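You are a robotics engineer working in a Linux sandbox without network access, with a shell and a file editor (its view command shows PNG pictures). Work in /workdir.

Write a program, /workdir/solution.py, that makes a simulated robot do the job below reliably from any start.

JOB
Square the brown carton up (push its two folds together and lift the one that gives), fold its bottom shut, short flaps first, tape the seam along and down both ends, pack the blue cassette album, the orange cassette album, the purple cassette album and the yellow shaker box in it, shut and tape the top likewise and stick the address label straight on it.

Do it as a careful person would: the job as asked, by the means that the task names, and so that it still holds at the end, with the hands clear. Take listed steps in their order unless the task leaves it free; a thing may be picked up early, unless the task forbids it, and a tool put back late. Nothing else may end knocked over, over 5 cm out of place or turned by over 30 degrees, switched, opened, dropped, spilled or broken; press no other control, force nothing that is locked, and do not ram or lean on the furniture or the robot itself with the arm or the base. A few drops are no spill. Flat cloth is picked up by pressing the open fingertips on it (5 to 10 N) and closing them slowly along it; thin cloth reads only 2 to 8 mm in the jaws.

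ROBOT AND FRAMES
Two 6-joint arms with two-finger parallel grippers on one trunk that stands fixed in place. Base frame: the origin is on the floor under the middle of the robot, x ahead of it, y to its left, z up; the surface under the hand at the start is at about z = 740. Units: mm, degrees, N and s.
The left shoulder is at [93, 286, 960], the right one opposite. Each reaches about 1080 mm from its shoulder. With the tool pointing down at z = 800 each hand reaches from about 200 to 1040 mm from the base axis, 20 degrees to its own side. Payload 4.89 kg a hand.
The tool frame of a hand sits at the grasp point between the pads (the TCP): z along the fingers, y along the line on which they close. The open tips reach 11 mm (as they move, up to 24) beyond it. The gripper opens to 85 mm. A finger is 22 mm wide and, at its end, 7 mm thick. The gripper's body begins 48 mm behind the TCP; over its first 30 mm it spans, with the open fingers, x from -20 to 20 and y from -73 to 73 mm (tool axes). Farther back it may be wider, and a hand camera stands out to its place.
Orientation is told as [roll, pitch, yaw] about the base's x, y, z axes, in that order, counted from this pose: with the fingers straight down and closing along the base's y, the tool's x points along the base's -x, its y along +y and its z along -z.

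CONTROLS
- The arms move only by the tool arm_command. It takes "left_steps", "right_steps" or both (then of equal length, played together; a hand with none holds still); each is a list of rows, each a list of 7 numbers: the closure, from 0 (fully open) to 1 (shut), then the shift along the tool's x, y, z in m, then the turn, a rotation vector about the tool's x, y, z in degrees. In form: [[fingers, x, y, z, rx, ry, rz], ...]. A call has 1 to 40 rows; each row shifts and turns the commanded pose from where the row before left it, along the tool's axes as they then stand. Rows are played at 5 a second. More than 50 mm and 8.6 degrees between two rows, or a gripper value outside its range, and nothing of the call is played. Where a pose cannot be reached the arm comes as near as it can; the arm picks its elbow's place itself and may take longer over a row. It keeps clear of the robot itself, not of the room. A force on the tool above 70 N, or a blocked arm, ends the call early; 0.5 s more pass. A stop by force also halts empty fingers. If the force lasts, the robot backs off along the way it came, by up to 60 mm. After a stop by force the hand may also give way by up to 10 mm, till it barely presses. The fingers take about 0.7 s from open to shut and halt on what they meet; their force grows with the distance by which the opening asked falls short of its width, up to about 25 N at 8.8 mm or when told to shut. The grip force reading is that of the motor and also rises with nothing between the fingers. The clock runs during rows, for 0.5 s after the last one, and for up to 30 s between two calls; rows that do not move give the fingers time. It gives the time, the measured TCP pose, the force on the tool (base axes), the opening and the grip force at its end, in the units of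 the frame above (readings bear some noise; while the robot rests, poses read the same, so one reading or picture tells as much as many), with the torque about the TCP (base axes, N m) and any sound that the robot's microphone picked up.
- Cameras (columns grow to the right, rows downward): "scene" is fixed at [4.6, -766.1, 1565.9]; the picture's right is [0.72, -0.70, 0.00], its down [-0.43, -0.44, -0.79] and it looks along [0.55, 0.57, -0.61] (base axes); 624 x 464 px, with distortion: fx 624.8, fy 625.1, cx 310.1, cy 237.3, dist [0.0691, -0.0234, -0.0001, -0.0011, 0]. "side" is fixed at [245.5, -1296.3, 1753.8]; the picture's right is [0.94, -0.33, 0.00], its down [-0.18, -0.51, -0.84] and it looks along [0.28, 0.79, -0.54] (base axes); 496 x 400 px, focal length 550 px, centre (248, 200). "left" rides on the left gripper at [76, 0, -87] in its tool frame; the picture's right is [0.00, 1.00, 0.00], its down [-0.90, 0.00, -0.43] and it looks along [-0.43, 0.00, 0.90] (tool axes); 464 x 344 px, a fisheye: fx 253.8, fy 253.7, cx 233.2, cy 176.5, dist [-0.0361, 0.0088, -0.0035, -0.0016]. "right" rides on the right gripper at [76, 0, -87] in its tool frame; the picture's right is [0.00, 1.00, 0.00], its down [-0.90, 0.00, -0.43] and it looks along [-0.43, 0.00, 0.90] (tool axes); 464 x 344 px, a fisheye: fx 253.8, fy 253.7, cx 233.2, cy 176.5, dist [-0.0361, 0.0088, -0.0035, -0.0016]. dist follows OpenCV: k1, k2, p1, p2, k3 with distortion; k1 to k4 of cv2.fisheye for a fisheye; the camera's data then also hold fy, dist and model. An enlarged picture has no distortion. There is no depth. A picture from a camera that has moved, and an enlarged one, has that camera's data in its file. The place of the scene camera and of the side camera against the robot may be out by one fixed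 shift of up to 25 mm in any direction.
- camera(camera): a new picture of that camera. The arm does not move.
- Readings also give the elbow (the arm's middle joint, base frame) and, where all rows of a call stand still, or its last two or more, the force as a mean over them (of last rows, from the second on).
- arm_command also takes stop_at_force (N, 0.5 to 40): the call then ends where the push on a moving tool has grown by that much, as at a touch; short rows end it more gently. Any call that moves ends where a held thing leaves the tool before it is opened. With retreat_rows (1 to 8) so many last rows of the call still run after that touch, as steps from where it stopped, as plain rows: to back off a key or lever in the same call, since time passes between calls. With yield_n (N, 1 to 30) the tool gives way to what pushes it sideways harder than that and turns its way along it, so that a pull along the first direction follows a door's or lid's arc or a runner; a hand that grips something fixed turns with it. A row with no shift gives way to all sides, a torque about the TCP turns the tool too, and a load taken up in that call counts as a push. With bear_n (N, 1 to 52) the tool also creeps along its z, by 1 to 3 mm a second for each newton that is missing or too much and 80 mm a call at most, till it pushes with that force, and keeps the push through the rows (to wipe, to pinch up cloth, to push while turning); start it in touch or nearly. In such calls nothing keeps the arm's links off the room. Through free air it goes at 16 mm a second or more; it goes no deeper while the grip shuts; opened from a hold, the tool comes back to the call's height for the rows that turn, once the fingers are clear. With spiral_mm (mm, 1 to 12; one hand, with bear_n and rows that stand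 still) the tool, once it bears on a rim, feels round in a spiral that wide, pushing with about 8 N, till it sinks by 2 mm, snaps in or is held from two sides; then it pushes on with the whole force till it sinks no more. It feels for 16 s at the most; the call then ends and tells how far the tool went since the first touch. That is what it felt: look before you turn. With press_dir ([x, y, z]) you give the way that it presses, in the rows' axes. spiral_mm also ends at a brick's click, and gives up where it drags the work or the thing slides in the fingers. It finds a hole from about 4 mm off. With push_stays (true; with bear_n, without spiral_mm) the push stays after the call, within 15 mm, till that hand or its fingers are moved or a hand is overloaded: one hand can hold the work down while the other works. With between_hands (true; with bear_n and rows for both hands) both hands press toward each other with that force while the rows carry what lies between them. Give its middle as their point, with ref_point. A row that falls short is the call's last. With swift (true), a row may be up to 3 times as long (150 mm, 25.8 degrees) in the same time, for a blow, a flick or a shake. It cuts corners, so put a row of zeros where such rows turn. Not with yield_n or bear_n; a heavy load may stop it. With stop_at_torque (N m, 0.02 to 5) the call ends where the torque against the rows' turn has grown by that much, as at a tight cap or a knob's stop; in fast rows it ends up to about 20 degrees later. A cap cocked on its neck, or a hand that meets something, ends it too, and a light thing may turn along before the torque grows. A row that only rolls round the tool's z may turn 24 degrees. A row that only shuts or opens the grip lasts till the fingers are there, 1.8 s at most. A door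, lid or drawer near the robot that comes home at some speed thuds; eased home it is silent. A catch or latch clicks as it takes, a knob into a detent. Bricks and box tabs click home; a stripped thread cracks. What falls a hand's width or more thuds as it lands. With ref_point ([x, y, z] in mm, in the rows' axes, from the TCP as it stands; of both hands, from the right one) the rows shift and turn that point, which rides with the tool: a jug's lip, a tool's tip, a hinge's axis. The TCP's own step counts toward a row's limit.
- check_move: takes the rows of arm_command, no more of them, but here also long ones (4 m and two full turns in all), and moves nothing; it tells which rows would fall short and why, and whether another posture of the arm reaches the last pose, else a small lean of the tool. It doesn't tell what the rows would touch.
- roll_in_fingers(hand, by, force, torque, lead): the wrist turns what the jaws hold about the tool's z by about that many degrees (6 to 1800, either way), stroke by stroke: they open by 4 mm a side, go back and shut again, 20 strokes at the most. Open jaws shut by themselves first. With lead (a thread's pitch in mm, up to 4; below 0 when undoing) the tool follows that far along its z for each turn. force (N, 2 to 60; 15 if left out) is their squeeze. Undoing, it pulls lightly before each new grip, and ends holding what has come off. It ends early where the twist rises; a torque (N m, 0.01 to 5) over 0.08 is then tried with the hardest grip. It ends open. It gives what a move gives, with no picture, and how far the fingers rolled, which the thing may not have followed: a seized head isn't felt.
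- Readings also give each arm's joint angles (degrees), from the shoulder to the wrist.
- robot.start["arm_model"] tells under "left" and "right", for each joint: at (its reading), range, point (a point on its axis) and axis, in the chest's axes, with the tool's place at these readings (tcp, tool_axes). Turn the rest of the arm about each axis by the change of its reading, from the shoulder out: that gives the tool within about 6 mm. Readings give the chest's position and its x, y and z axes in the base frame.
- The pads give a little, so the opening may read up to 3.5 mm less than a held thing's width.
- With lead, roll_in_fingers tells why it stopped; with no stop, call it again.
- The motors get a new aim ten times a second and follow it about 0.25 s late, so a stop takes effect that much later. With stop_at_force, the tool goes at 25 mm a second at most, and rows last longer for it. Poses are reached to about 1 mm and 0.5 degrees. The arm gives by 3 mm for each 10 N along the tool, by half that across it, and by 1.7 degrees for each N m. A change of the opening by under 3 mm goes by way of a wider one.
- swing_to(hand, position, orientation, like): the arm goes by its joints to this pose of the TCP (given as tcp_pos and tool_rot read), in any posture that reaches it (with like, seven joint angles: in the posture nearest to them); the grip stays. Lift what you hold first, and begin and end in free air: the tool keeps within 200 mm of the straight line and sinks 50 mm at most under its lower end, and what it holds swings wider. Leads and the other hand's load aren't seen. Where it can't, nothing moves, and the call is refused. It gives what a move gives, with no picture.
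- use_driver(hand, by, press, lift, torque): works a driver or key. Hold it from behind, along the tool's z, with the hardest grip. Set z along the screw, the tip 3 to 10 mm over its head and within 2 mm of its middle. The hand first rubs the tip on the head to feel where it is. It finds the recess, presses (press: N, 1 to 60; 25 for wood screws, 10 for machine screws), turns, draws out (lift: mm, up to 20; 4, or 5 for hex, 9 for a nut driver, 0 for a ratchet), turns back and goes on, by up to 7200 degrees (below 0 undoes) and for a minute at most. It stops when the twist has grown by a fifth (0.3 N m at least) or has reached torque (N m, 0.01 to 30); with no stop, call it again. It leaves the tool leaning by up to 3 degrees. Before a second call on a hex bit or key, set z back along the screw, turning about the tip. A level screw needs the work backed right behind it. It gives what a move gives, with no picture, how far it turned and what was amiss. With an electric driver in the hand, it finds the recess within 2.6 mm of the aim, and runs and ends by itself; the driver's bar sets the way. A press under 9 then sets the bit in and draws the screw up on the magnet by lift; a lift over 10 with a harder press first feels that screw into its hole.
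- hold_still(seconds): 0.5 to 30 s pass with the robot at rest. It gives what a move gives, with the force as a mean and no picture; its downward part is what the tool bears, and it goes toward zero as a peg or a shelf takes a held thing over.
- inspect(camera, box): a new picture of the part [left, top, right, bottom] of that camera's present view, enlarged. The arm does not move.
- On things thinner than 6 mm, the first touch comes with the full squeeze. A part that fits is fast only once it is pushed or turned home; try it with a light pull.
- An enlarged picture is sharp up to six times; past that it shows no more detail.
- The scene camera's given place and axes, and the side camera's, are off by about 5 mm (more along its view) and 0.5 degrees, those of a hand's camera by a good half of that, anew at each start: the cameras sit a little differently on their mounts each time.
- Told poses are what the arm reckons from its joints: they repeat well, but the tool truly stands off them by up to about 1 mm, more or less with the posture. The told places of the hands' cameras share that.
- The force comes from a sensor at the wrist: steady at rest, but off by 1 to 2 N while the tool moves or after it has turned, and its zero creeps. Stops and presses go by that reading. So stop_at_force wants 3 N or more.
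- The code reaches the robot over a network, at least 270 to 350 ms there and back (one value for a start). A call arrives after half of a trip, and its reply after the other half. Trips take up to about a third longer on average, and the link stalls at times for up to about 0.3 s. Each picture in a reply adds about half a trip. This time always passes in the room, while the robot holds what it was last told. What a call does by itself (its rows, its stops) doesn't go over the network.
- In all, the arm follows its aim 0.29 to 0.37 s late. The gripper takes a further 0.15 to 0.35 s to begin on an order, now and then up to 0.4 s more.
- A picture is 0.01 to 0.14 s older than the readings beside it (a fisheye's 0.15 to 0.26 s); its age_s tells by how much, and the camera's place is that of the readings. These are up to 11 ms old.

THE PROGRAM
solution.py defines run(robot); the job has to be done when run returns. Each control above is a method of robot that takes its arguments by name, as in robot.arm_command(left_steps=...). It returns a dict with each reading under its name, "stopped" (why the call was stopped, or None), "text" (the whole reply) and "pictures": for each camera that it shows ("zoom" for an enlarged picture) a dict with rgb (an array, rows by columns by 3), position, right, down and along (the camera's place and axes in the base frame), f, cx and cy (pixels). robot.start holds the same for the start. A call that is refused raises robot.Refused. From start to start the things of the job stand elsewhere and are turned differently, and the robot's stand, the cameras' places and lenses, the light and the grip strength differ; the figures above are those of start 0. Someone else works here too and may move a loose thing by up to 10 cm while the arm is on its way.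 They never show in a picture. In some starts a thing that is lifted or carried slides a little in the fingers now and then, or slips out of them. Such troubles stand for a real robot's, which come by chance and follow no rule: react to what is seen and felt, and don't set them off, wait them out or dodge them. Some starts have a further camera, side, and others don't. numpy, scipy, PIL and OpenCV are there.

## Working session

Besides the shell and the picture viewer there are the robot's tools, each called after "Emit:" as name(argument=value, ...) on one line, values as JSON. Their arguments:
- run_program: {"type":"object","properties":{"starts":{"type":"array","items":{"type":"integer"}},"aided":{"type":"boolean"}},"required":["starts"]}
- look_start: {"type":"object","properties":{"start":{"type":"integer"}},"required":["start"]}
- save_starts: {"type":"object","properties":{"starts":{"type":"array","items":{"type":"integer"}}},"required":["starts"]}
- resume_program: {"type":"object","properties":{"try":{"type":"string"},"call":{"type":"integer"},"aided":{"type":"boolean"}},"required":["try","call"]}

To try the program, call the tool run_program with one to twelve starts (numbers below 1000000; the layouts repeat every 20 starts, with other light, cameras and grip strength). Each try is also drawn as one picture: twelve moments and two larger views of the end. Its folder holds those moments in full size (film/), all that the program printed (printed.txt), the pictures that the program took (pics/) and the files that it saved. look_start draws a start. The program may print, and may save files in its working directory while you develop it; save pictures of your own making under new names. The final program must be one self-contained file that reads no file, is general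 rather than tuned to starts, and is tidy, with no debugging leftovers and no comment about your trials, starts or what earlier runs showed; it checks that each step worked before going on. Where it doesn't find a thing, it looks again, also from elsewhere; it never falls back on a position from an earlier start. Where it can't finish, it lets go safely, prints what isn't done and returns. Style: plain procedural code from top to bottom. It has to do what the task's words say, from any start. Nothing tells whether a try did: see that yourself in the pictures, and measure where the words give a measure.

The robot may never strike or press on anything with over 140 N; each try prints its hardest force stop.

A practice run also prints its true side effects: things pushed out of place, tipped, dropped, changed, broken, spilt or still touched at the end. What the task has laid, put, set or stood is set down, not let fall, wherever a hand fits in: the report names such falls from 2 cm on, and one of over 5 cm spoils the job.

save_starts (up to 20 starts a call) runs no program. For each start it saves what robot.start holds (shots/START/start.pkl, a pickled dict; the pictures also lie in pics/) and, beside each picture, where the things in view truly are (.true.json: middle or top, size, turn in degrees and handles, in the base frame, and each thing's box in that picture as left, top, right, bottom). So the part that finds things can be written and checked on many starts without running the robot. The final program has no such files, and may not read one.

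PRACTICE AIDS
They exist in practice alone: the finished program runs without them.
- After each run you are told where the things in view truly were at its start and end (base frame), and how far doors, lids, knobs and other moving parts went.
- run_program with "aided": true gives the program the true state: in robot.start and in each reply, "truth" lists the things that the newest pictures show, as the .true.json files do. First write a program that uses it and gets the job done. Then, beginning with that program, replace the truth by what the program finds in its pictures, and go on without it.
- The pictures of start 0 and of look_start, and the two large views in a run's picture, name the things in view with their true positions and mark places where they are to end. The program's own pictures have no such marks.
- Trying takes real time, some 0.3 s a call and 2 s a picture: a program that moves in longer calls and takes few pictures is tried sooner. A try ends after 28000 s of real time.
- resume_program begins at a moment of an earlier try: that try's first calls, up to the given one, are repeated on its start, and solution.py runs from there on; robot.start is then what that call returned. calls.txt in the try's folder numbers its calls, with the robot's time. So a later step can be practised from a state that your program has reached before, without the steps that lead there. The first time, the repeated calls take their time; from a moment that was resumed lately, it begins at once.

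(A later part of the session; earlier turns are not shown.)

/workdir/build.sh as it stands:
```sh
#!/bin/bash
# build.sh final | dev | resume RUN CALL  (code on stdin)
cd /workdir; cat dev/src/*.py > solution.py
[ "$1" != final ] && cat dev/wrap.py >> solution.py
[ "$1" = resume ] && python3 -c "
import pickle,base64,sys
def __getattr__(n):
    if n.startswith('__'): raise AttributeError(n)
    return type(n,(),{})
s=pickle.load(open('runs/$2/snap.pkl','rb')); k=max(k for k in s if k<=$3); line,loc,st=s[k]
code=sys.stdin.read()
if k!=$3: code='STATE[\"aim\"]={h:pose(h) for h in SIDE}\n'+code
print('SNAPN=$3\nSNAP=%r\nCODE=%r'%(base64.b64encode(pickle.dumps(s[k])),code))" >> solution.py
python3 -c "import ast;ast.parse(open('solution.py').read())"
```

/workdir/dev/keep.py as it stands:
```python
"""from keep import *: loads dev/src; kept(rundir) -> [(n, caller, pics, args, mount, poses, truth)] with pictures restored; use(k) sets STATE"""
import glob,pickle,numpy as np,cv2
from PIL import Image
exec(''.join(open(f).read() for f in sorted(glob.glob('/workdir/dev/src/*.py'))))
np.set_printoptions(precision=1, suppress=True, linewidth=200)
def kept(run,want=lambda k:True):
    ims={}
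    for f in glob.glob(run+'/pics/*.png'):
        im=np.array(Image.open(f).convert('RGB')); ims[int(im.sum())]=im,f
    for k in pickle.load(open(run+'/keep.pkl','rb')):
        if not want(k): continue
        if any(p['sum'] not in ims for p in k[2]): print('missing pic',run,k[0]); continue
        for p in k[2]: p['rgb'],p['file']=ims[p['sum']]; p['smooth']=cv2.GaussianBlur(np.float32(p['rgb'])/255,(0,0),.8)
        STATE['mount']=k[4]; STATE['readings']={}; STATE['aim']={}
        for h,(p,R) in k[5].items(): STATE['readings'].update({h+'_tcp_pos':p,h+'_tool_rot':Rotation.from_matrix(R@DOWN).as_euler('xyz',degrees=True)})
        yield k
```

```bash
cd /workdir && cat dev/strips.py dev/contrast.py; ls runs/064_start76; cat runs/064_start76/printed.txt | head; cat dev/wrap.py
```

```text
import sys; sys.path.insert(0,'/workdir/dev')
from keep import *
rows=[]
for run in sys.argv[1:]:
    for k in kept(run,lambda k:k[1]=='is_taped'):
        c=locate(k[2],*k[3]) or k[3][1]; m,t=c; w=across(t); ws=np.arange(-60,60.,1)[:,None,None]*w; parts=[]
        for pic,s in zip(k[2],(1,-1)):
            wall=sample(pic,pic['smooth'],m+t*s*119-Z*np.arange(0,95.)[None,:,None]+ws)[0]; wall=wall/np.median(wall[...,0])*.6
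            top=sample(pic,pic['smooth'],m+t*s*np.arange(0,119.)[None,:,None]+ws)[0]
            parts.append(np.hstack([top,wall])[:,::s])
        im=np.uint8(np.clip(np.hstack(parts[::-1]),0,1)*255).copy(); cv2.putText(im,run[-11:]+' '+k[3][0],(130,12),0,.4,(0,0,0)); rows.append(np.pad(im,((2,2),(2,2),(0,0))))
while len(rows)%3: rows.append(rows[0]*0)
Image.fromarray(np.vstack([np.hstack(rows[i:i+3]) for i in range(0,len(rows),3)])).save('/tmp/m.png')
import sys; sys.path.insert(0,'/workdir/dev')
from keep import *
for run in sys.argv[1:]:
    for k in kept(run,lambda k:k[1]=='is_taped'):
        m,t=locate(k[2],*k[3]) or k[3][1]; c=[]
        for pic,out in zip(k[2],(t,-t)):
            c+=[tape_contrast(pic,m+out*a,t,across(t)) for a in (10,50,90,106)]+[tape_contrast(pic,m+out*119-Z*d,Z,across(t)) for d in (16,30,46)]
        print(run[-7:],k[3][0][5:8],np.int32(np.array(c)*100))
bench.png
calls.txt
film
film.png
keep.pkl
log.txt
pics
printed.txt
snap.pkl
solution.py
calls 392 clock 1041.3

# ---------------------------------------------------------------- dev only
import sys, pickle, traceback, base64, copy
np.set_printoptions(precision=1, suppress=True, linewidth=200)
DEV = dict(n=0, log=[], T={}, snap={}, line=0)
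def LOG(*a): DEV['log'].append(' '.join(str(x) for x in a))
def small(loc):
    out = {}
    for k, v in loc.items():
        try:
            if k not in ('robot', 'bench', 'pics', 'pic') and len(pickle.dumps(v)) < 5000: out[k] = copy.deepcopy(v)
        except Exception: pass
    return out
def where():
    f = sys._getframe(2); out = []; loc = {}
    while f:
        n = f.f_code.co_name
        if n in (JOB, 'run', '<module>'):
            loc.update(small(f.f_locals))
            if f.f_lineno != DEV['line']: DEV['line'] = f.f_lineno; LOG('== after call', DEV['n'], 'line', f.f_lineno, out[-1:])
            break
        if n not in ('move', 'travel', 'look', 'picture', 'grip', '<listcomp>', 'g'): out.append('%s:%d' % (n, f.f_lineno)); loc.update(small(f.f_locals))
        f = f.f_back
    DEV['snap'][DEV['n']] = (DEV['line'], loc, small({k: v for k, v in STATE.items() if k != 'readings'}))
    return '<'.join(out[:2])
_call = call
def call(control, **k):
    w = where(); r = _call(control, **k); DEV['n'] += 1
    if control == 'camera':
        for t in r.get('truth') or []: DEV['T'][t['name']] = dict(t, n=DEV['n'])
    if control == 'arm_command':
        LOG(DEV['n'], '%.0fs' % r['clock'], w, *['%s%s F%s o%.1f g%.0f' % (h[0], np.int32(np.round(r[h + '_tcp_pos'])), vec(*r[h + '_force']), opening(h), r[h + '_grasp_force']) for h in SIDE if h + '_steps' in k],
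            *[l[:150] for l in r['text'].splitlines() if re.match('heard|stopped|.*out of reach', l)])
    elif control == 'camera': LOG(DEV['n'], 'pic', k['camera'], w)
    return r
def true_place(name):
    T = {k: t for k, t in DEV['T'].items() if t['n'] > DEV['n'] - 2 or DEV['n'] < 25}; c = lambda n: vec(*T[n]['centre']); B = 'brown carton'
    if name == 'flat carton': return c(B) + 77 * heading(T[B]['yaw']), T[B]['yaw']
    if name == 'opened carton': return c(B + ' back wall'), T[B]['yaw']
    if name == 'tape gun': return vec(*T['red tape gun']['handles'][0]), T['red tape gun']['yaw']
    if 'label' in name: return c('address label'), T['address label']['yaw'] + 90
    if name[:4] in ('open', 'shut'):
        a, b = (B + ' left wall', B + ' right wall') if B + ' left wall' in T and B + ' right wall' in T else (B, B + ' back wall')
        return (c(a) + c(b)) / 2, T[B]['yaw'] if B in T else yaw_of(c(a) - c(b))
    n = [k for k in T if k.startswith(name.split()[0]) and 'plug' not in k][0]; return c(n), T[n]['yaw']
def spy(name, report):
    f = globals()[name]
    def g(*a, **k):
        r = f(*a, **k)
        try: report(r, *a)
        except Exception as e: LOG('   spy', name, repr(e))
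        return r
    globals()[name] = g
spy('search', lambda r, *a: DEV.update(score=r[1])); spy('fit', lambda r, *a: DEV.update(share=r[1], last=r[0]))
def keep(kind, pics, *a): DEV.setdefault('keep', []).append((DEV['n'], kind, [{k: v for k, v in p.items() if k != 'smooth'} for p in pics], a, STATE['mount'], {h: pose(h) for h in SIDE}, {k: t for k, t in DEV['T'].items() if t['n'] > DEV['n'] - 2}))
spy('picture', lambda r, *a: DEV.update(pic=r))
def rep_locate(r, pics, name, *a):
    keep(sys._getframe(2).f_code.co_name, pics, name, *a)
    p = r or DEV['last']; err = ''
    try: c, y = true_place(name); err = 'err %s %.1f' % ((p[0] - c)[:2], wrap(yaw_of(p[1]) - y, 90))
    except (KeyError, IndexError): pass
    ang = ' '.join('%s%.0f' % (''.join(w[0] for w in n.split()[2:4]), t['now']) for n, t in sorted(DEV['T'].items()) if 'now' in t and t['n'] > DEV['n'] - 2) if THINGS[name][0] == 'brown' and name[0] != 'f' else ''
    LOG('   LOC', name, 'ok' if r else 'NONE', p[0][:2], '%.1f s%.2f q%.2f' % (yaw_of(p[1]), DEV['score'], DEV['share']), err, ang)
spy('locate', rep_locate)
def rep_grasp(r):
    keep('grasp', [DEV['pic']])
    s = 'None'
    if r: s = '%s tau %.1f' % (r[0], np.degrees(np.arctan2(r[1][0, 2], -r[1][2, 2])))
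    g = DEV['T'].get('red tape gun')
    if g:
        p, R = pose('right'); h = R.T @ (vec(*g['handles'][0]) - p); d = R.T @ (vec(*g['centre']) - p) - h; tau = np.arctan2(d[2], d[0])
        s += ' true u %.1f w %.1f tau %.1f' % (-h @ vec(np.cos(tau), 0, np.sin(tau)), -h @ vec(np.sin(tau), 0, -np.cos(tau)), np.degrees(tau))
    LOG('   GRASP', s)
spy('stroke', lambda r, *a: LOG('   STROKE %.1f' % r)); spy('see_grasp', rep_grasp); spy('calibrate', lambda *a: LOG('   MOUNT', STATE['mount'])); spy('map_bench', lambda r, *a: cv2.imwrite('bench.png', np.uint8(np.clip(r[1] * 4 + 60 * (r[1] > 0), 0, 255))))
for _n in [n for n in globals() if n.startswith('is_') or n in ('roomy_place', 'work_place')]: spy(_n, lambda r, *a, n=_n: LOG('   ' + n.upper(), r))
JOB = 'do_job' if 'do_job' in globals() else 'run'
_run = run
_job = do_job
def do_job_(to_do):
    try: _job(to_do)
    except Exception as e:
        print('FAIL after call', DEV['n'], ['%s:%d' % (f.name, f.lineno) for f in traceback.extract_tb(e.__traceback__)][1:]); raise
do_job = do_job_
spy('is_packed', lambda r, *a: keep('packed', [DEV['pic']], *a))
def run(robot):
    try:
        if 'SNAP' in globals():
            line, loc, st = pickle.loads(base64.b64decode(SNAP)); STATE['zero'] = {h: vec(0, 0, 1) for h in SIDE}; STATE.update(st, robot=robot, readings=robot.start); DEV['n'] = SNAPN
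            globals().update({k: v for k, v in loc.items() if k not in globals()}); exec(CODE, globals(), loc)
        else: _run(robot)
    except Exception as e:
        print('FAIL after call', DEV['n'], repr(e)[:200], ['%s:%d' % (f.name, f.lineno) for f in traceback.extract_tb(e.__traceback__)][1:])
    print('calls', DEV['n'], 'clock', STATE['readings'].get('clock'))
    open('log.txt', 'w').write('\n'.join(DEV['log']) + '\n'); pickle.dump(DEV['snap'], open('snap.pkl', 'wb')); pickle.dump([(*k[:2], [{a: None if a == 'rgb' else b for a, b in dict(p, sum=int(p['rgb'].sum())).items()} for p in k[2]], *k[3:]) for k in DEV.get('keep', [])], open('keep.pkl', 'wb'))
```

```bash
cd /workdir && ./build.sh final && wc solution.py && sed -n 1,500p solution.py
```

```text
 1411  8964 65025 solution.py
"""Builds, packs, tapes and labels a carton with two arms.

Units are mm, degrees and N, in the base frame. A hand's waypoint is (position, axes) or
(position, axes, closure), where None keeps the present value. The place of a thing is
(point, direction). For the carton, t runs along its seam toward the left arm and
w = Z x t runs across it toward the right arm.
"""
import re
from contextlib import suppress

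import cv2
import numpy as np
from scipy.optimize import least_squares
from scipy.spatial.transform import Rotation

X, Y, Z = np.eye(3)
SIDE = {"left": 1, "right": -1}
DOWN = np.diag([-1.0, 1.0, -1.0])  # tool axes with the fingers straight down
BENCH = 740.0
CLEAR = BENCH + 320  # the fingers pass over everything at this height
SHOULDER = {hand: np.array([60.0, 420 * side, 960]) for hand, side in SIDE.items()}
REACH = 880  # of the wrist from the shoulder, with the elbow still bent
STATE = {}  # the robot, its last readings, what each hand was told and holds, and the camera corrections


class Slipped(RuntimeError):
    """What a hand should hold is not in its fingers."""


class Missing(RuntimeError):
    """A thing is not seen from any side."""


# ---------------------------------------------------------------- geometry

def vec(*values):
    return np.array(values, float)


def unit(v):
    return v / np.linalg.norm(v, axis=-1, keepdims=True)


def sin(degrees):
    return np.sin(np.radians(degrees))


def cos(degrees):
    return np.cos(np.radians(degrees))


def rot(axis, degrees):
    return Rotation.from_rotvec(unit(axis) * np.radians(degrees)).as_matrix()


def heading(yaw):
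    return vec(cos(yaw), sin(yaw), 0)


def yaw_of(direction):
    return np.degrees(np.arctan2(direction[1], direction[0]))


def wrap(angle, period=360):
    return (angle + period / 2) % period - period / 2


def across(direction):
    return np.cross(Z, direction)


def at_height(point, z):
    return vec(point[0], point[1], z)


def frame(z, x=None, y=None):
    """Tool axes with the fingers along z and x (or y) as near as can be to the one given."""
    z = unit(z)
    y = unit(np.cross(z, x) if y is None else y - z * (y @ z))
    return np.column_stack([np.cross(y, z), y, z])


def lean(toward, degrees):
    """Tool axes with the fingers down, and wrist and camera leaning toward a direction."""
    return frame(-Z * cos(degrees) - unit(toward) * sin(degrees), x=toward)


def shifted(waypoint, by):
    return (waypoint[0] + by,) + waypoint[1:]


def closure(gap):
    return max(0, 1 - gap / 85)


def require(condition, trouble):
    if not condition:
        raise RuntimeError(trouble)


# ---------------------------------------------------------------- moving the arms

def call(control, **arguments):
    reply = getattr(STATE["robot"], control)(**arguments)
    if control != "camera":
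        STATE["readings"] = reply
    STATE["heard"] += " ".join(re.findall(r"heard: (.*)", reply["text"])) + " "
    return reply


def pose(hand):
    readings = STATE["readings"]
    turn = Rotation.from_euler("xyz", readings[hand + "_tool_rot"], degrees=True)
    return vec(*readings[hand + "_tcp_pos"]), turn.as_matrix() @ DOWN


def tare(*hands):
    STATE["zero"].update({hand: vec(*STATE["readings"][hand + "_force"]) for hand in hands})


def force(hand):
    """The force on a hand since it was last tared."""
    return vec(*STATE["readings"][hand + "_force"]) - STATE["zero"][hand]


def opening(hand):
    return STATE["readings"][hand + "_opening"]


def aim(hand):
    """The pose that the hand was last told to take."""
    return STATE["aim"][hand]


def take_bearings(*hands):
    """Rows are relative, so small errors add up. Hands at rest in free air count on from their readings."""
    STATE["aim"].update({hand: pose(hand) for hand in hands})


def plan_rows(ways, mm, deg):
    """Cuts the hands' waypoints into equally many steps of at most mm and deg."""
    steps = {hand: [aim(hand) + (STATE["grip"][hand],)] for hand in ways}
    for k in range(max(map(len, ways.values()))):
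        legs, count = {}, 1
        for hand, way in ways.items():
            p, R, grip = steps[hand][-1]
            goal = way[min(k, len(way) - 1)]
            shift = np.zeros(3) if goal[0] is None else goal[0] - p
            turn = np.zeros(3) if goal[1] is None else Rotation.from_matrix(R.T @ goal[1]).as_rotvec()
            legs[hand] = p, R, shift, turn, goal[2] if len(goal) > 2 else grip
            length = max(np.linalg.norm(shift) / mm, np.degrees(np.linalg.norm(turn)) / deg)
            count = max(count, int(np.ceil(length - 1e-6)))
        for hand, (p, R, shift, turn, grip) in legs.items():
            for share in np.arange(1, count + 1) / count:
                steps[hand].append((p + shift * share, R @ Rotation.from_rotvec(turn * share).as_matrix(), grip))
    return steps


def row(a, b):
    shift = a[1].T @ (b[0] - a[0]) / 1000
    turn = np.degrees(Rotation.from_matrix(a[1].T @ b[1]).as_rotvec())
    return [float(v) for v in (b[2], *shift, *turn)]


def move(left=None, right=None, mm=30, deg=7, **options):
    """Moves the hands together through their waypoints. Tells whether stop_at_force ended it."""
    ways = {hand: [way] if isinstance(way, tuple) else way
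            for hand, way in (("left", left), ("right", right)) if way is not None}
    steps = plan_rows(ways, mm, deg)
    total = len(next(iter(steps.values()))) - 1
    for first in range(0, total, 40):
        last = min(first + 40, total)
        rows = {hand + "_steps": [row(s[i], s[i + 1]) for i in range(first, last)] for hand, s in steps.items()}
        reply = call("arm_command", **rows, **options)
        for hand, s in steps.items():
            STATE["aim"][hand] = pose(hand) if reply["stopped"] else s[last][:2]
            STATE["grip"][hand] = s[last][2]
        for hand, least in STATE["holding"].items():
            if opening(hand) < least:
                del STATE["holding"][hand]
                raise Slipped(f"the {hand} hand lost what it held")
        parted = re.search(r"row (\d+) .*the held thing left", reply["stopped"] or "")
        if parted:
            # Fingers that only touched something have come off it: go on with the rest.
            rest = min(total, first + int(parted[1]) + 1)
            return move(**{hand: s[rest:] for hand, s in steps.items()}, mm=48, deg=8.5, **options)
        if reply["stopped"]:
            require("as was asked" in reply["stopped"], reply["stopped"])
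            return True
        if "out of reach" in reply["text"] or any(np.linalg.norm(pose(hand)[0] - aim(hand)[0]) > 25 for hand in steps):
            take_bearings(*steps)
            raise RuntimeError("an arm fell short of its aim")
    return False


def wrist(hand, p, R):
    """Where the wrist is, from the shoulder."""
    return p - 242 * R[:, 2] - SHOULDER[hand]


def tilt_and_yaw(hand, p, R):
    """Splits tool axes into a tilt and a yaw. Also tells how much farther the wrist could then turn."""
    axis = np.cross(-Z, R[:, 2])
    size = np.linalg.norm(axis)
    tilt = axis / max(size, 1e-9) * np.arctan2(size, -R[2, 2])
    reach = wrist(hand, p, R)[:2]
    middle = yaw_of(reach) + SIDE[hand] * np.degrees(np.arcsin(min(1, 127 / np.linalg.norm(reach))))
    turn = wrap(yaw_of(Rotation.from_rotvec(-tilt).as_matrix() @ R @ DOWN @ X) - middle)
    return tilt, middle + turn, 172 - abs(turn)


def travel(mm=45, deg=8.4, **ways):
    """Moves through free air. The wrist turns the way that it can, and corners are not cut."""
    routes = {}
    for hand, way in ways.items():
        p, R = aim(hand)
        routes[hand] = []
        for goal in [way] if isinstance(way, tuple) else way:
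            p2, R2 = p if goal[0] is None else goal[0], R if goal[1] is None else goal[1]
            (tilt, yaw, _), (tilt2, yaw2, _) = tilt_and_yaw(hand, p, R), tilt_and_yaw(hand, p2, R2)
            for share in (1 / 3, 2 / 3, 1, 1):
                tilted = Rotation.from_rotvec(tilt + (tilt2 - tilt) * share).as_matrix()
                axes = tilted @ rot(Z, yaw + (yaw2 - yaw) * share) @ DOWN
                routes[hand].append((p + (p2 - p) * share, axes) + goal[2:])
            p, R = p2, R2
    move(**routes, mm=mm, deg=deg)
    take_bearings(*ways)


def over(hand, goal, height):
    """The way to a waypoint that crosses at a given height or above."""
    start = aim(hand)[0]
    return [(at_height(start, max(start[2], height)), None),
            (at_height(goal[0], max(goal[0][2], height)),) + goal[1:], goal]


def aside(hand):
    """The way to where a hand waits, clear of the work and of the other arm."""
    return over(hand, (vec(520, 400 * SIDE[hand], CLEAR + 30), DOWN, 0), CLEAR)


def both(pairs):
    """Turns a list of {hand: waypoint} into {hand: list of waypoints}."""
    return {hand: [pair[hand] for pair in pairs] for hand in SIDE}


def grip(**closures):
    move(**{hand: (None, None, value) for hand, value in closures.items()})


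def take(width, *hands, squeeze=None):
    """Shuts the hands, or only to a squeeze (mm) short of a width. Tells whether each then holds that width."""
    squeeze = squeeze or width
    grip(**dict.fromkeys(hands, closure(width - squeeze)))
    held = all(-min(3.5, 0.6 * squeeze) < opening(hand) - width < min(3.5, width / 2) for hand in hands)
    if held:
        STATE["holding"].update(dict.fromkeys(hands, width - 0.7 * squeeze))
    return held


def let_go(gap, *hands):
    for hand in hands:
        STATE["holding"].pop(hand, None)
    grip(**dict.fromkeys(hands, closure(gap)))


def clear_hands():
    """Sets down whatever the hands still hold, opens them and takes them away from the work."""
    take_bearings(*SIDE)
    holding = list(STATE["holding"])
    STATE["holding"].clear()
    if holding:
        move(**{hand: (at_height(aim(hand)[0], BENCH + 20), None) for hand in holding}, mm=10, stop_at_force=8)
    for hand in SIDE:
        let_go(opening(hand) + 30, hand)
    travel(**{hand: aside(hand) for hand in SIDE})


def press(newtons, *hands):
    """Lowers tared hands that are in touch, or nearly, till each bears that force."""
    for _ in range(8):
        lacking = {hand: newtons - force(hand)[2] for hand in hands}
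        if max(lacking.values()) < 0.2 * newtons:
            return
        move(**{hand: shifted(aim(hand), -Z * np.clip(lack / 4, 0, 2.5)) for hand, lack in lacking.items()})
    raise RuntimeError("the fingers found nothing to press on")


# ---------------------------------------------------------------- seeing with the hand cameras

CAMERA_PLACE = vec(76, 0, -87)
CAMERA_AXES = np.column_stack([Y, vec(-cos(25.5), 0, -sin(25.5)), vec(-sin(25.5), 0, cos(25.5))])
# hue, tolerance of the hue, least saturation
COLOURS = {"brown": (33, 15, 0.25), "red": (5, 15, 0.3), "orange": (25, 10, 0.55),
           "yellow": (48, 12, 0.45), "blue": (218, 17, 0.38), "purple": (277, 28, 0.2)}


def viewpoint(hand, target, distance, yaw=0, slant=(0, 0)):
    """The waypoint from which a hand's camera sees a target, clear of the open fingers."""
    outward = unit(at_height(target - SHOULDER[hand], 0))
    for extra in np.arange(0, 1.2, 0.05):
        sight = unit(vec(slant[0], slant[1], -1) + outward * extra)
        right = heading(yaw + 90)
        right = unit(right - sight * (right @ sight))
        along = rot(right, -12) @ sight
        R = np.column_stack([right, np.cross(along, right), along]) @ CAMERA_AXES.T
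        p = target - sight * distance - R @ CAMERA_PLACE
        if np.linalg.norm(wrist(hand, p, R)) < REACH:
            break
    return p, R, 0


def picture(hand):
    pic = dict(call("camera", camera=hand)["pictures"][hand], hand=hand)
    pic["axes"] = np.column_stack([pic["right"], pic["down"], pic["along"]])
    pic["smooth"] = cv2.GaussianBlur(np.float32(pic["rgb"]) / 255, (0, 0), 0.8)
    return pic


def look(**ways):
    """Goes to the viewpoints, lets the arms settle and takes a picture with each of these hands."""
    travel(**ways)
    call("hold_still", seconds=0.5)
    take_bearings(*ways)
    return [picture(hand) for hand in ways]


def camera_pose(pic, mount=None):
    """Place and axes of a picture's camera, corrected for how it sits on its mount."""
    mount = STATE["mount"][pic["hand"]] if mount is None else mount
    turn = Rotation.from_rotvec(np.radians(mount[3:])).as_matrix()
    return pic["position"] + pic["axes"] @ mount[:3], pic["axes"] @ turn


def sample(pic, image, points):
    """An image's values at a grid of points, and which of these are in view beside the fingers."""
    place, axes = camera_pose(pic)
    x, y, z = np.moveaxis((points - place) @ axes, -1, 0)
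    radius = np.hypot(x, y) + 1e-9
    angle = np.minimum(np.arctan2(radius, z), 1.3)
    scale = angle * np.polyval([*pic["dist"][::-1], 1], angle ** 2) / radius
    x, y = x * scale, y * scale
    u, v = np.float32(pic["cx"] + pic["f"] * x), np.float32(pic["cy"] + pic["fy"] * y)
    seen = (u > 2) & (u < image.shape[1] - 3) & (v > 2) & (angle < 1) & (y < np.where(abs(x) < 0.26, 0.5, 0.13))
    return cv2.remap(image, u, v, cv2.INTER_LINEAR), seen


def level_grid(middle, half, step):
    """A level square of points, with rows along x and columns along y."""
    ticks = np.arange(-(half // step), half // step + 1) * step
    return middle + ticks[:, None, None] * X + ticks[None, :, None] * Y


def features(pic, height):
    """Sight lines (camera axes) and descriptors of the details in a picture, as seen from above."""
    place, axes = camera_pose(pic)
    grid = level_grid(place + axes[:, 2] * (height - place[2]) / axes[2, 2], 330, 0.8)
    image, _ = sample(pic, cv2.cvtColor(np.uint8(pic["rgb"]), cv2.COLOR_RGB2GRAY), grid)
    keys, descriptors = cv2.SIFT_create(contrastThreshold=0.02).detectAndCompute(image, None)
    require(len(keys) > 10, "a picture shows nothing")
    pixels = np.array([(key.pt[1] - 0.25, key.pt[0] - 0.25, 0) for key in keys])
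    return unit((grid[0, 0] + pixels * 0.8 - place) @ axes), descriptors


def calibrate(pics):
    """Finds how both cameras sit on their mounts: sight lines to the same detail have to meet."""
    found = [features(pic, BENCH + 70) for pic in pics]
    matches = []
    for i in range(len(pics)):
        for j in range(i):
            for best, second in cv2.BFMatcher().knnMatch(found[i][1], found[j][1], k=2):
                if best.distance < 0.75 * second.distance:
                    matches.append((i, j, found[i][0][best.queryIdx], found[j][0][best.trainIdx]))
    first, second, lines1, lines2 = map(np.array, zip(*matches))

    def misses(mounts):
        poses = [camera_pose(pic, mounts[:6] if pic["hand"] == "left" else mounts[6:]) for pic in pics]
        places, axes = map(np.array, zip(*poses))
        u, v = np.einsum("nij,nj->ni", axes[first], lines1), np.einsum("nij,nj->ni", axes[second], lines2)
        normal, base = np.cross(u, v), places[second] - places[first]
        size = np.linalg.norm(normal, axis=1) + 1e-9
        far1, far2 = ((np.cross(base, line) * normal).sum(1) / size ** 2 for line in (v, u))
        pixels = (base * normal).sum(1) / size / (np.hypot(far1, far2) + 1e-9) * pics[0]["f"]
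        height = places[first, 2] + u[:, 2] * far1
        return pixels, (np.minimum(far1, far2) > 150) & (height > BENCH - 40) & (height < BENCH + 310)

    mounts, spread = np.zeros(12), np.tile([2.5, 2.5, 6, 0.25, 0.25, 0.25], 2)
    pixels, usable = misses(mounts)
    usable &= abs(pixels) < 8
    for scale in (2, 0.5):
        mounts = least_squares(lambda m: np.r_[misses(m)[0][usable], 0.4 * m / spread],
                               mounts, loss="cauchy", f_scale=scale).x
    STATE["mount"] = {"left": mounts[:6], "right": mounts[6:]}


def likeness(pic, colour):
    """How well each pixel matches a colour, from 0 to 1."""
    if colour == "white":
        return pic["smooth"].min(2)
    hue, saturation, value = cv2.split(cv2.cvtColor(pic["smooth"], cv2.COLOR_RGB2HSV))
    middle, tolerance, least = COLOURS[colour]
    match = np.clip((tolerance - abs(wrap(hue - middle))) / 4, 0, 1) * np.clip((saturation - least) / 0.1, 0, 1)
    return np.float32(match * (np.clip(value / 0.1 - 0.5, 0, 1) if colour == "brown" else value))


def rectangle(length, width, middle=(0, 0, 0), sides=(X, Y, -X, -Y)):
    """An outline: rows of a point and its outward normal, in the thing's own axes."""
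    half = vec(length, width, 0) / 2
    rows = []
    for normal in sides:
        count = int(np.clip(abs(half @ across(normal)) / 2, 12, 30))
        rows += [np.r_[middle + half * (normal + across(normal) * s), normal] for s in np.linspace(-0.88, 0.88, count)]
    return np.array(rows)


def circle(radius, middle):
    return np.array([np.r_[middle + heading(yaw) * radius, heading(yaw)] for yaw in range(0, 360, 8)])


def search(pics, colour, outline, around, reach, yaws):
    """The rough place at which an outline best encloses a colour, and a score from 0 to 1."""
    step = 3
    radius = int(np.linalg.norm(outline[:, :2], axis=1).max() / step) + 5
    grid = level_grid(around, reach + radius * step, step)
    views = [sample(pic, likeness(pic, colour), grid) for pic in pics]
    like = sum(value * seen for value, seen in views) / np.maximum(sum(seen * 1 for _, seen in views), 1)
    like = cv2.GaussianBlur(np.float32(like), (0, 0), 0.8)
    outside = np.linalg.norm(grid - around, axis=2) > reach
    best = (-np.inf, around, X)
    for yaw in yaws:
        kernel = np.zeros((2 * radius + 1, 2 * radius + 1), np.float32)
        for offset in (-9, -5, 5, 9):
            points = (outline[:, :3] + offset * outline[:, 3:]) @ rot(Z, yaw).T
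            cells = np.int32(np.round(points[:, :2] / step)) + radius
            np.add.at(kernel, tuple(cells.T), -np.sign(offset) / (2 * len(outline)))
        score = cv2.filter2D(like, -1, kernel, borderType=cv2.BORDER_CONSTANT) - outside
        cell = np.unravel_index(score.argmax(), score.shape)
        if score[cell] > best[0]:
            best = (score[cell], grid[cell], heading(yaw))
    return best[1:], best[0]


def fit(pics, outline, place):
    """Draws an outline onto the edges near it. Gives the place and the share that lies on an edge."""
    point, yaw = place[0], yaw_of(place[1])
    points, normals = outline[:, :3], outline[:, 3:]
    effect = np.tile(np.column_stack([normals[:, :2], np.cross(points, normals)[:, 2]]), (len(pics), 1))
    for span in (7, 5, 4, 4):
        offsets = np.arange(-span, span + 0.1, 0.25)
        grid = point + (points[:, None] + offsets[:, None] * normals[:, None]) @ rot(Z, yaw).T
        views = [sample(pic, cv2.cvtColor(pic["smooth"], cv2.COLOR_RGB2Lab), grid) for pic in pics]
        colours = cv2.GaussianBlur(np.vstack([value for value, _ in views]), (13, 1), 2.5)
        seen = np.vstack([seen for _, seen in views]).all(1)
        strength = np.linalg.norm(np.gradient(colours, 0.25, axis=1), axis=2)
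        edge, clear = offsets[strength.argmax(1)], seen & (strength.max(1) > 1)
        change = np.zeros(3)
        for scale in (span, span / 2, span / 4, span / 4):
            weight = clear / (1 + ((edge - effect @ change) / scale) ** 2)
            change = np.linalg.solve(effect.T * weight @ effect + np.diag([0.1, 0.1, 100]), effect.T * weight @ edge)
        point, yaw = point + rot(Z, yaw) @ vec(*change[:2], 0), yaw + np.degrees(change[2])
    on_edge = clear & (abs(edge - effect @ change) < 2.5)
    return (point, heading(yaw)), on_edge.sum() / max(seen.sum(), 0.7 * len(outline))


def best_fit(pics, outline, place, along, aside):
    """The best of the fits that begin at some offsets along and across a place."""
    starts = [shifted(place, place[1] * a + across(place[1]) * b) for a in along for b in aside]
    return max((fit(pics, outline, start) for start in starts), key=lambda fitted: fitted[1])


def within(points, place, length, width):
    """Which points lie in a level rectangle."""
    offset = points - place[0]
    return (abs(offset @ place[1]) < length / 2) & (abs(offset @ across(place[1])) < width / 2)


def bare_bench(pics, grid, ring):
    """Which points of a grid have the colour that prevails in a ring of it, in enough pictures."""
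    votes, views = 0, 0
    for pic in pics:
        rgb, seen = sample(pic, np.log(pic["smooth"] + 0.03), grid)
        if (seen & ring).sum() < 0.2 * ring.sum():
            continue
        tint = cv2.GaussianBlur(rgb @ vec(-0.7, -0.3, 1), (0, 0), 1)
        bench = seen & ring & (tint > np.percentile(tint[seen & ring], 60))
        tint -= np.median(tint[bench])
        light = rgb[..., 1] - np.median(rgb[bench, 1])
        votes = votes + (seen & (tint > -0.13) & (tint < 0.25) & (light > -0.8))
        views = views + seen
    return cv2.medianBlur(np.uint8(votes > 0.3 * views), 5) > 0


# ---------------------------------------------------------------- finding the things

LENGTH, WIDTH, WALL, FLAP, CARD = 230.0, 154.0, 96.0, 79.0, 3.6  # the carton, inside
FOLD = (LENGTH + WIDTH) / 2  # from the middle of the flat carton to each fold
TOP = rectangle(LENGTH + 2 * CARD, WIDTH + 2 * CARD)
HELD_TOP = rectangle(LENGTH + 2 * CARD, WIDTH + 2 * CARD, sides=(Y, -X, -Y))  # the left hand hides the near end
TRAY = BENCH + 4
HUB = vec(129, 27.5, 25)  # middle of the roll's upper face; the gun's axes start in its handle, x to the head
```

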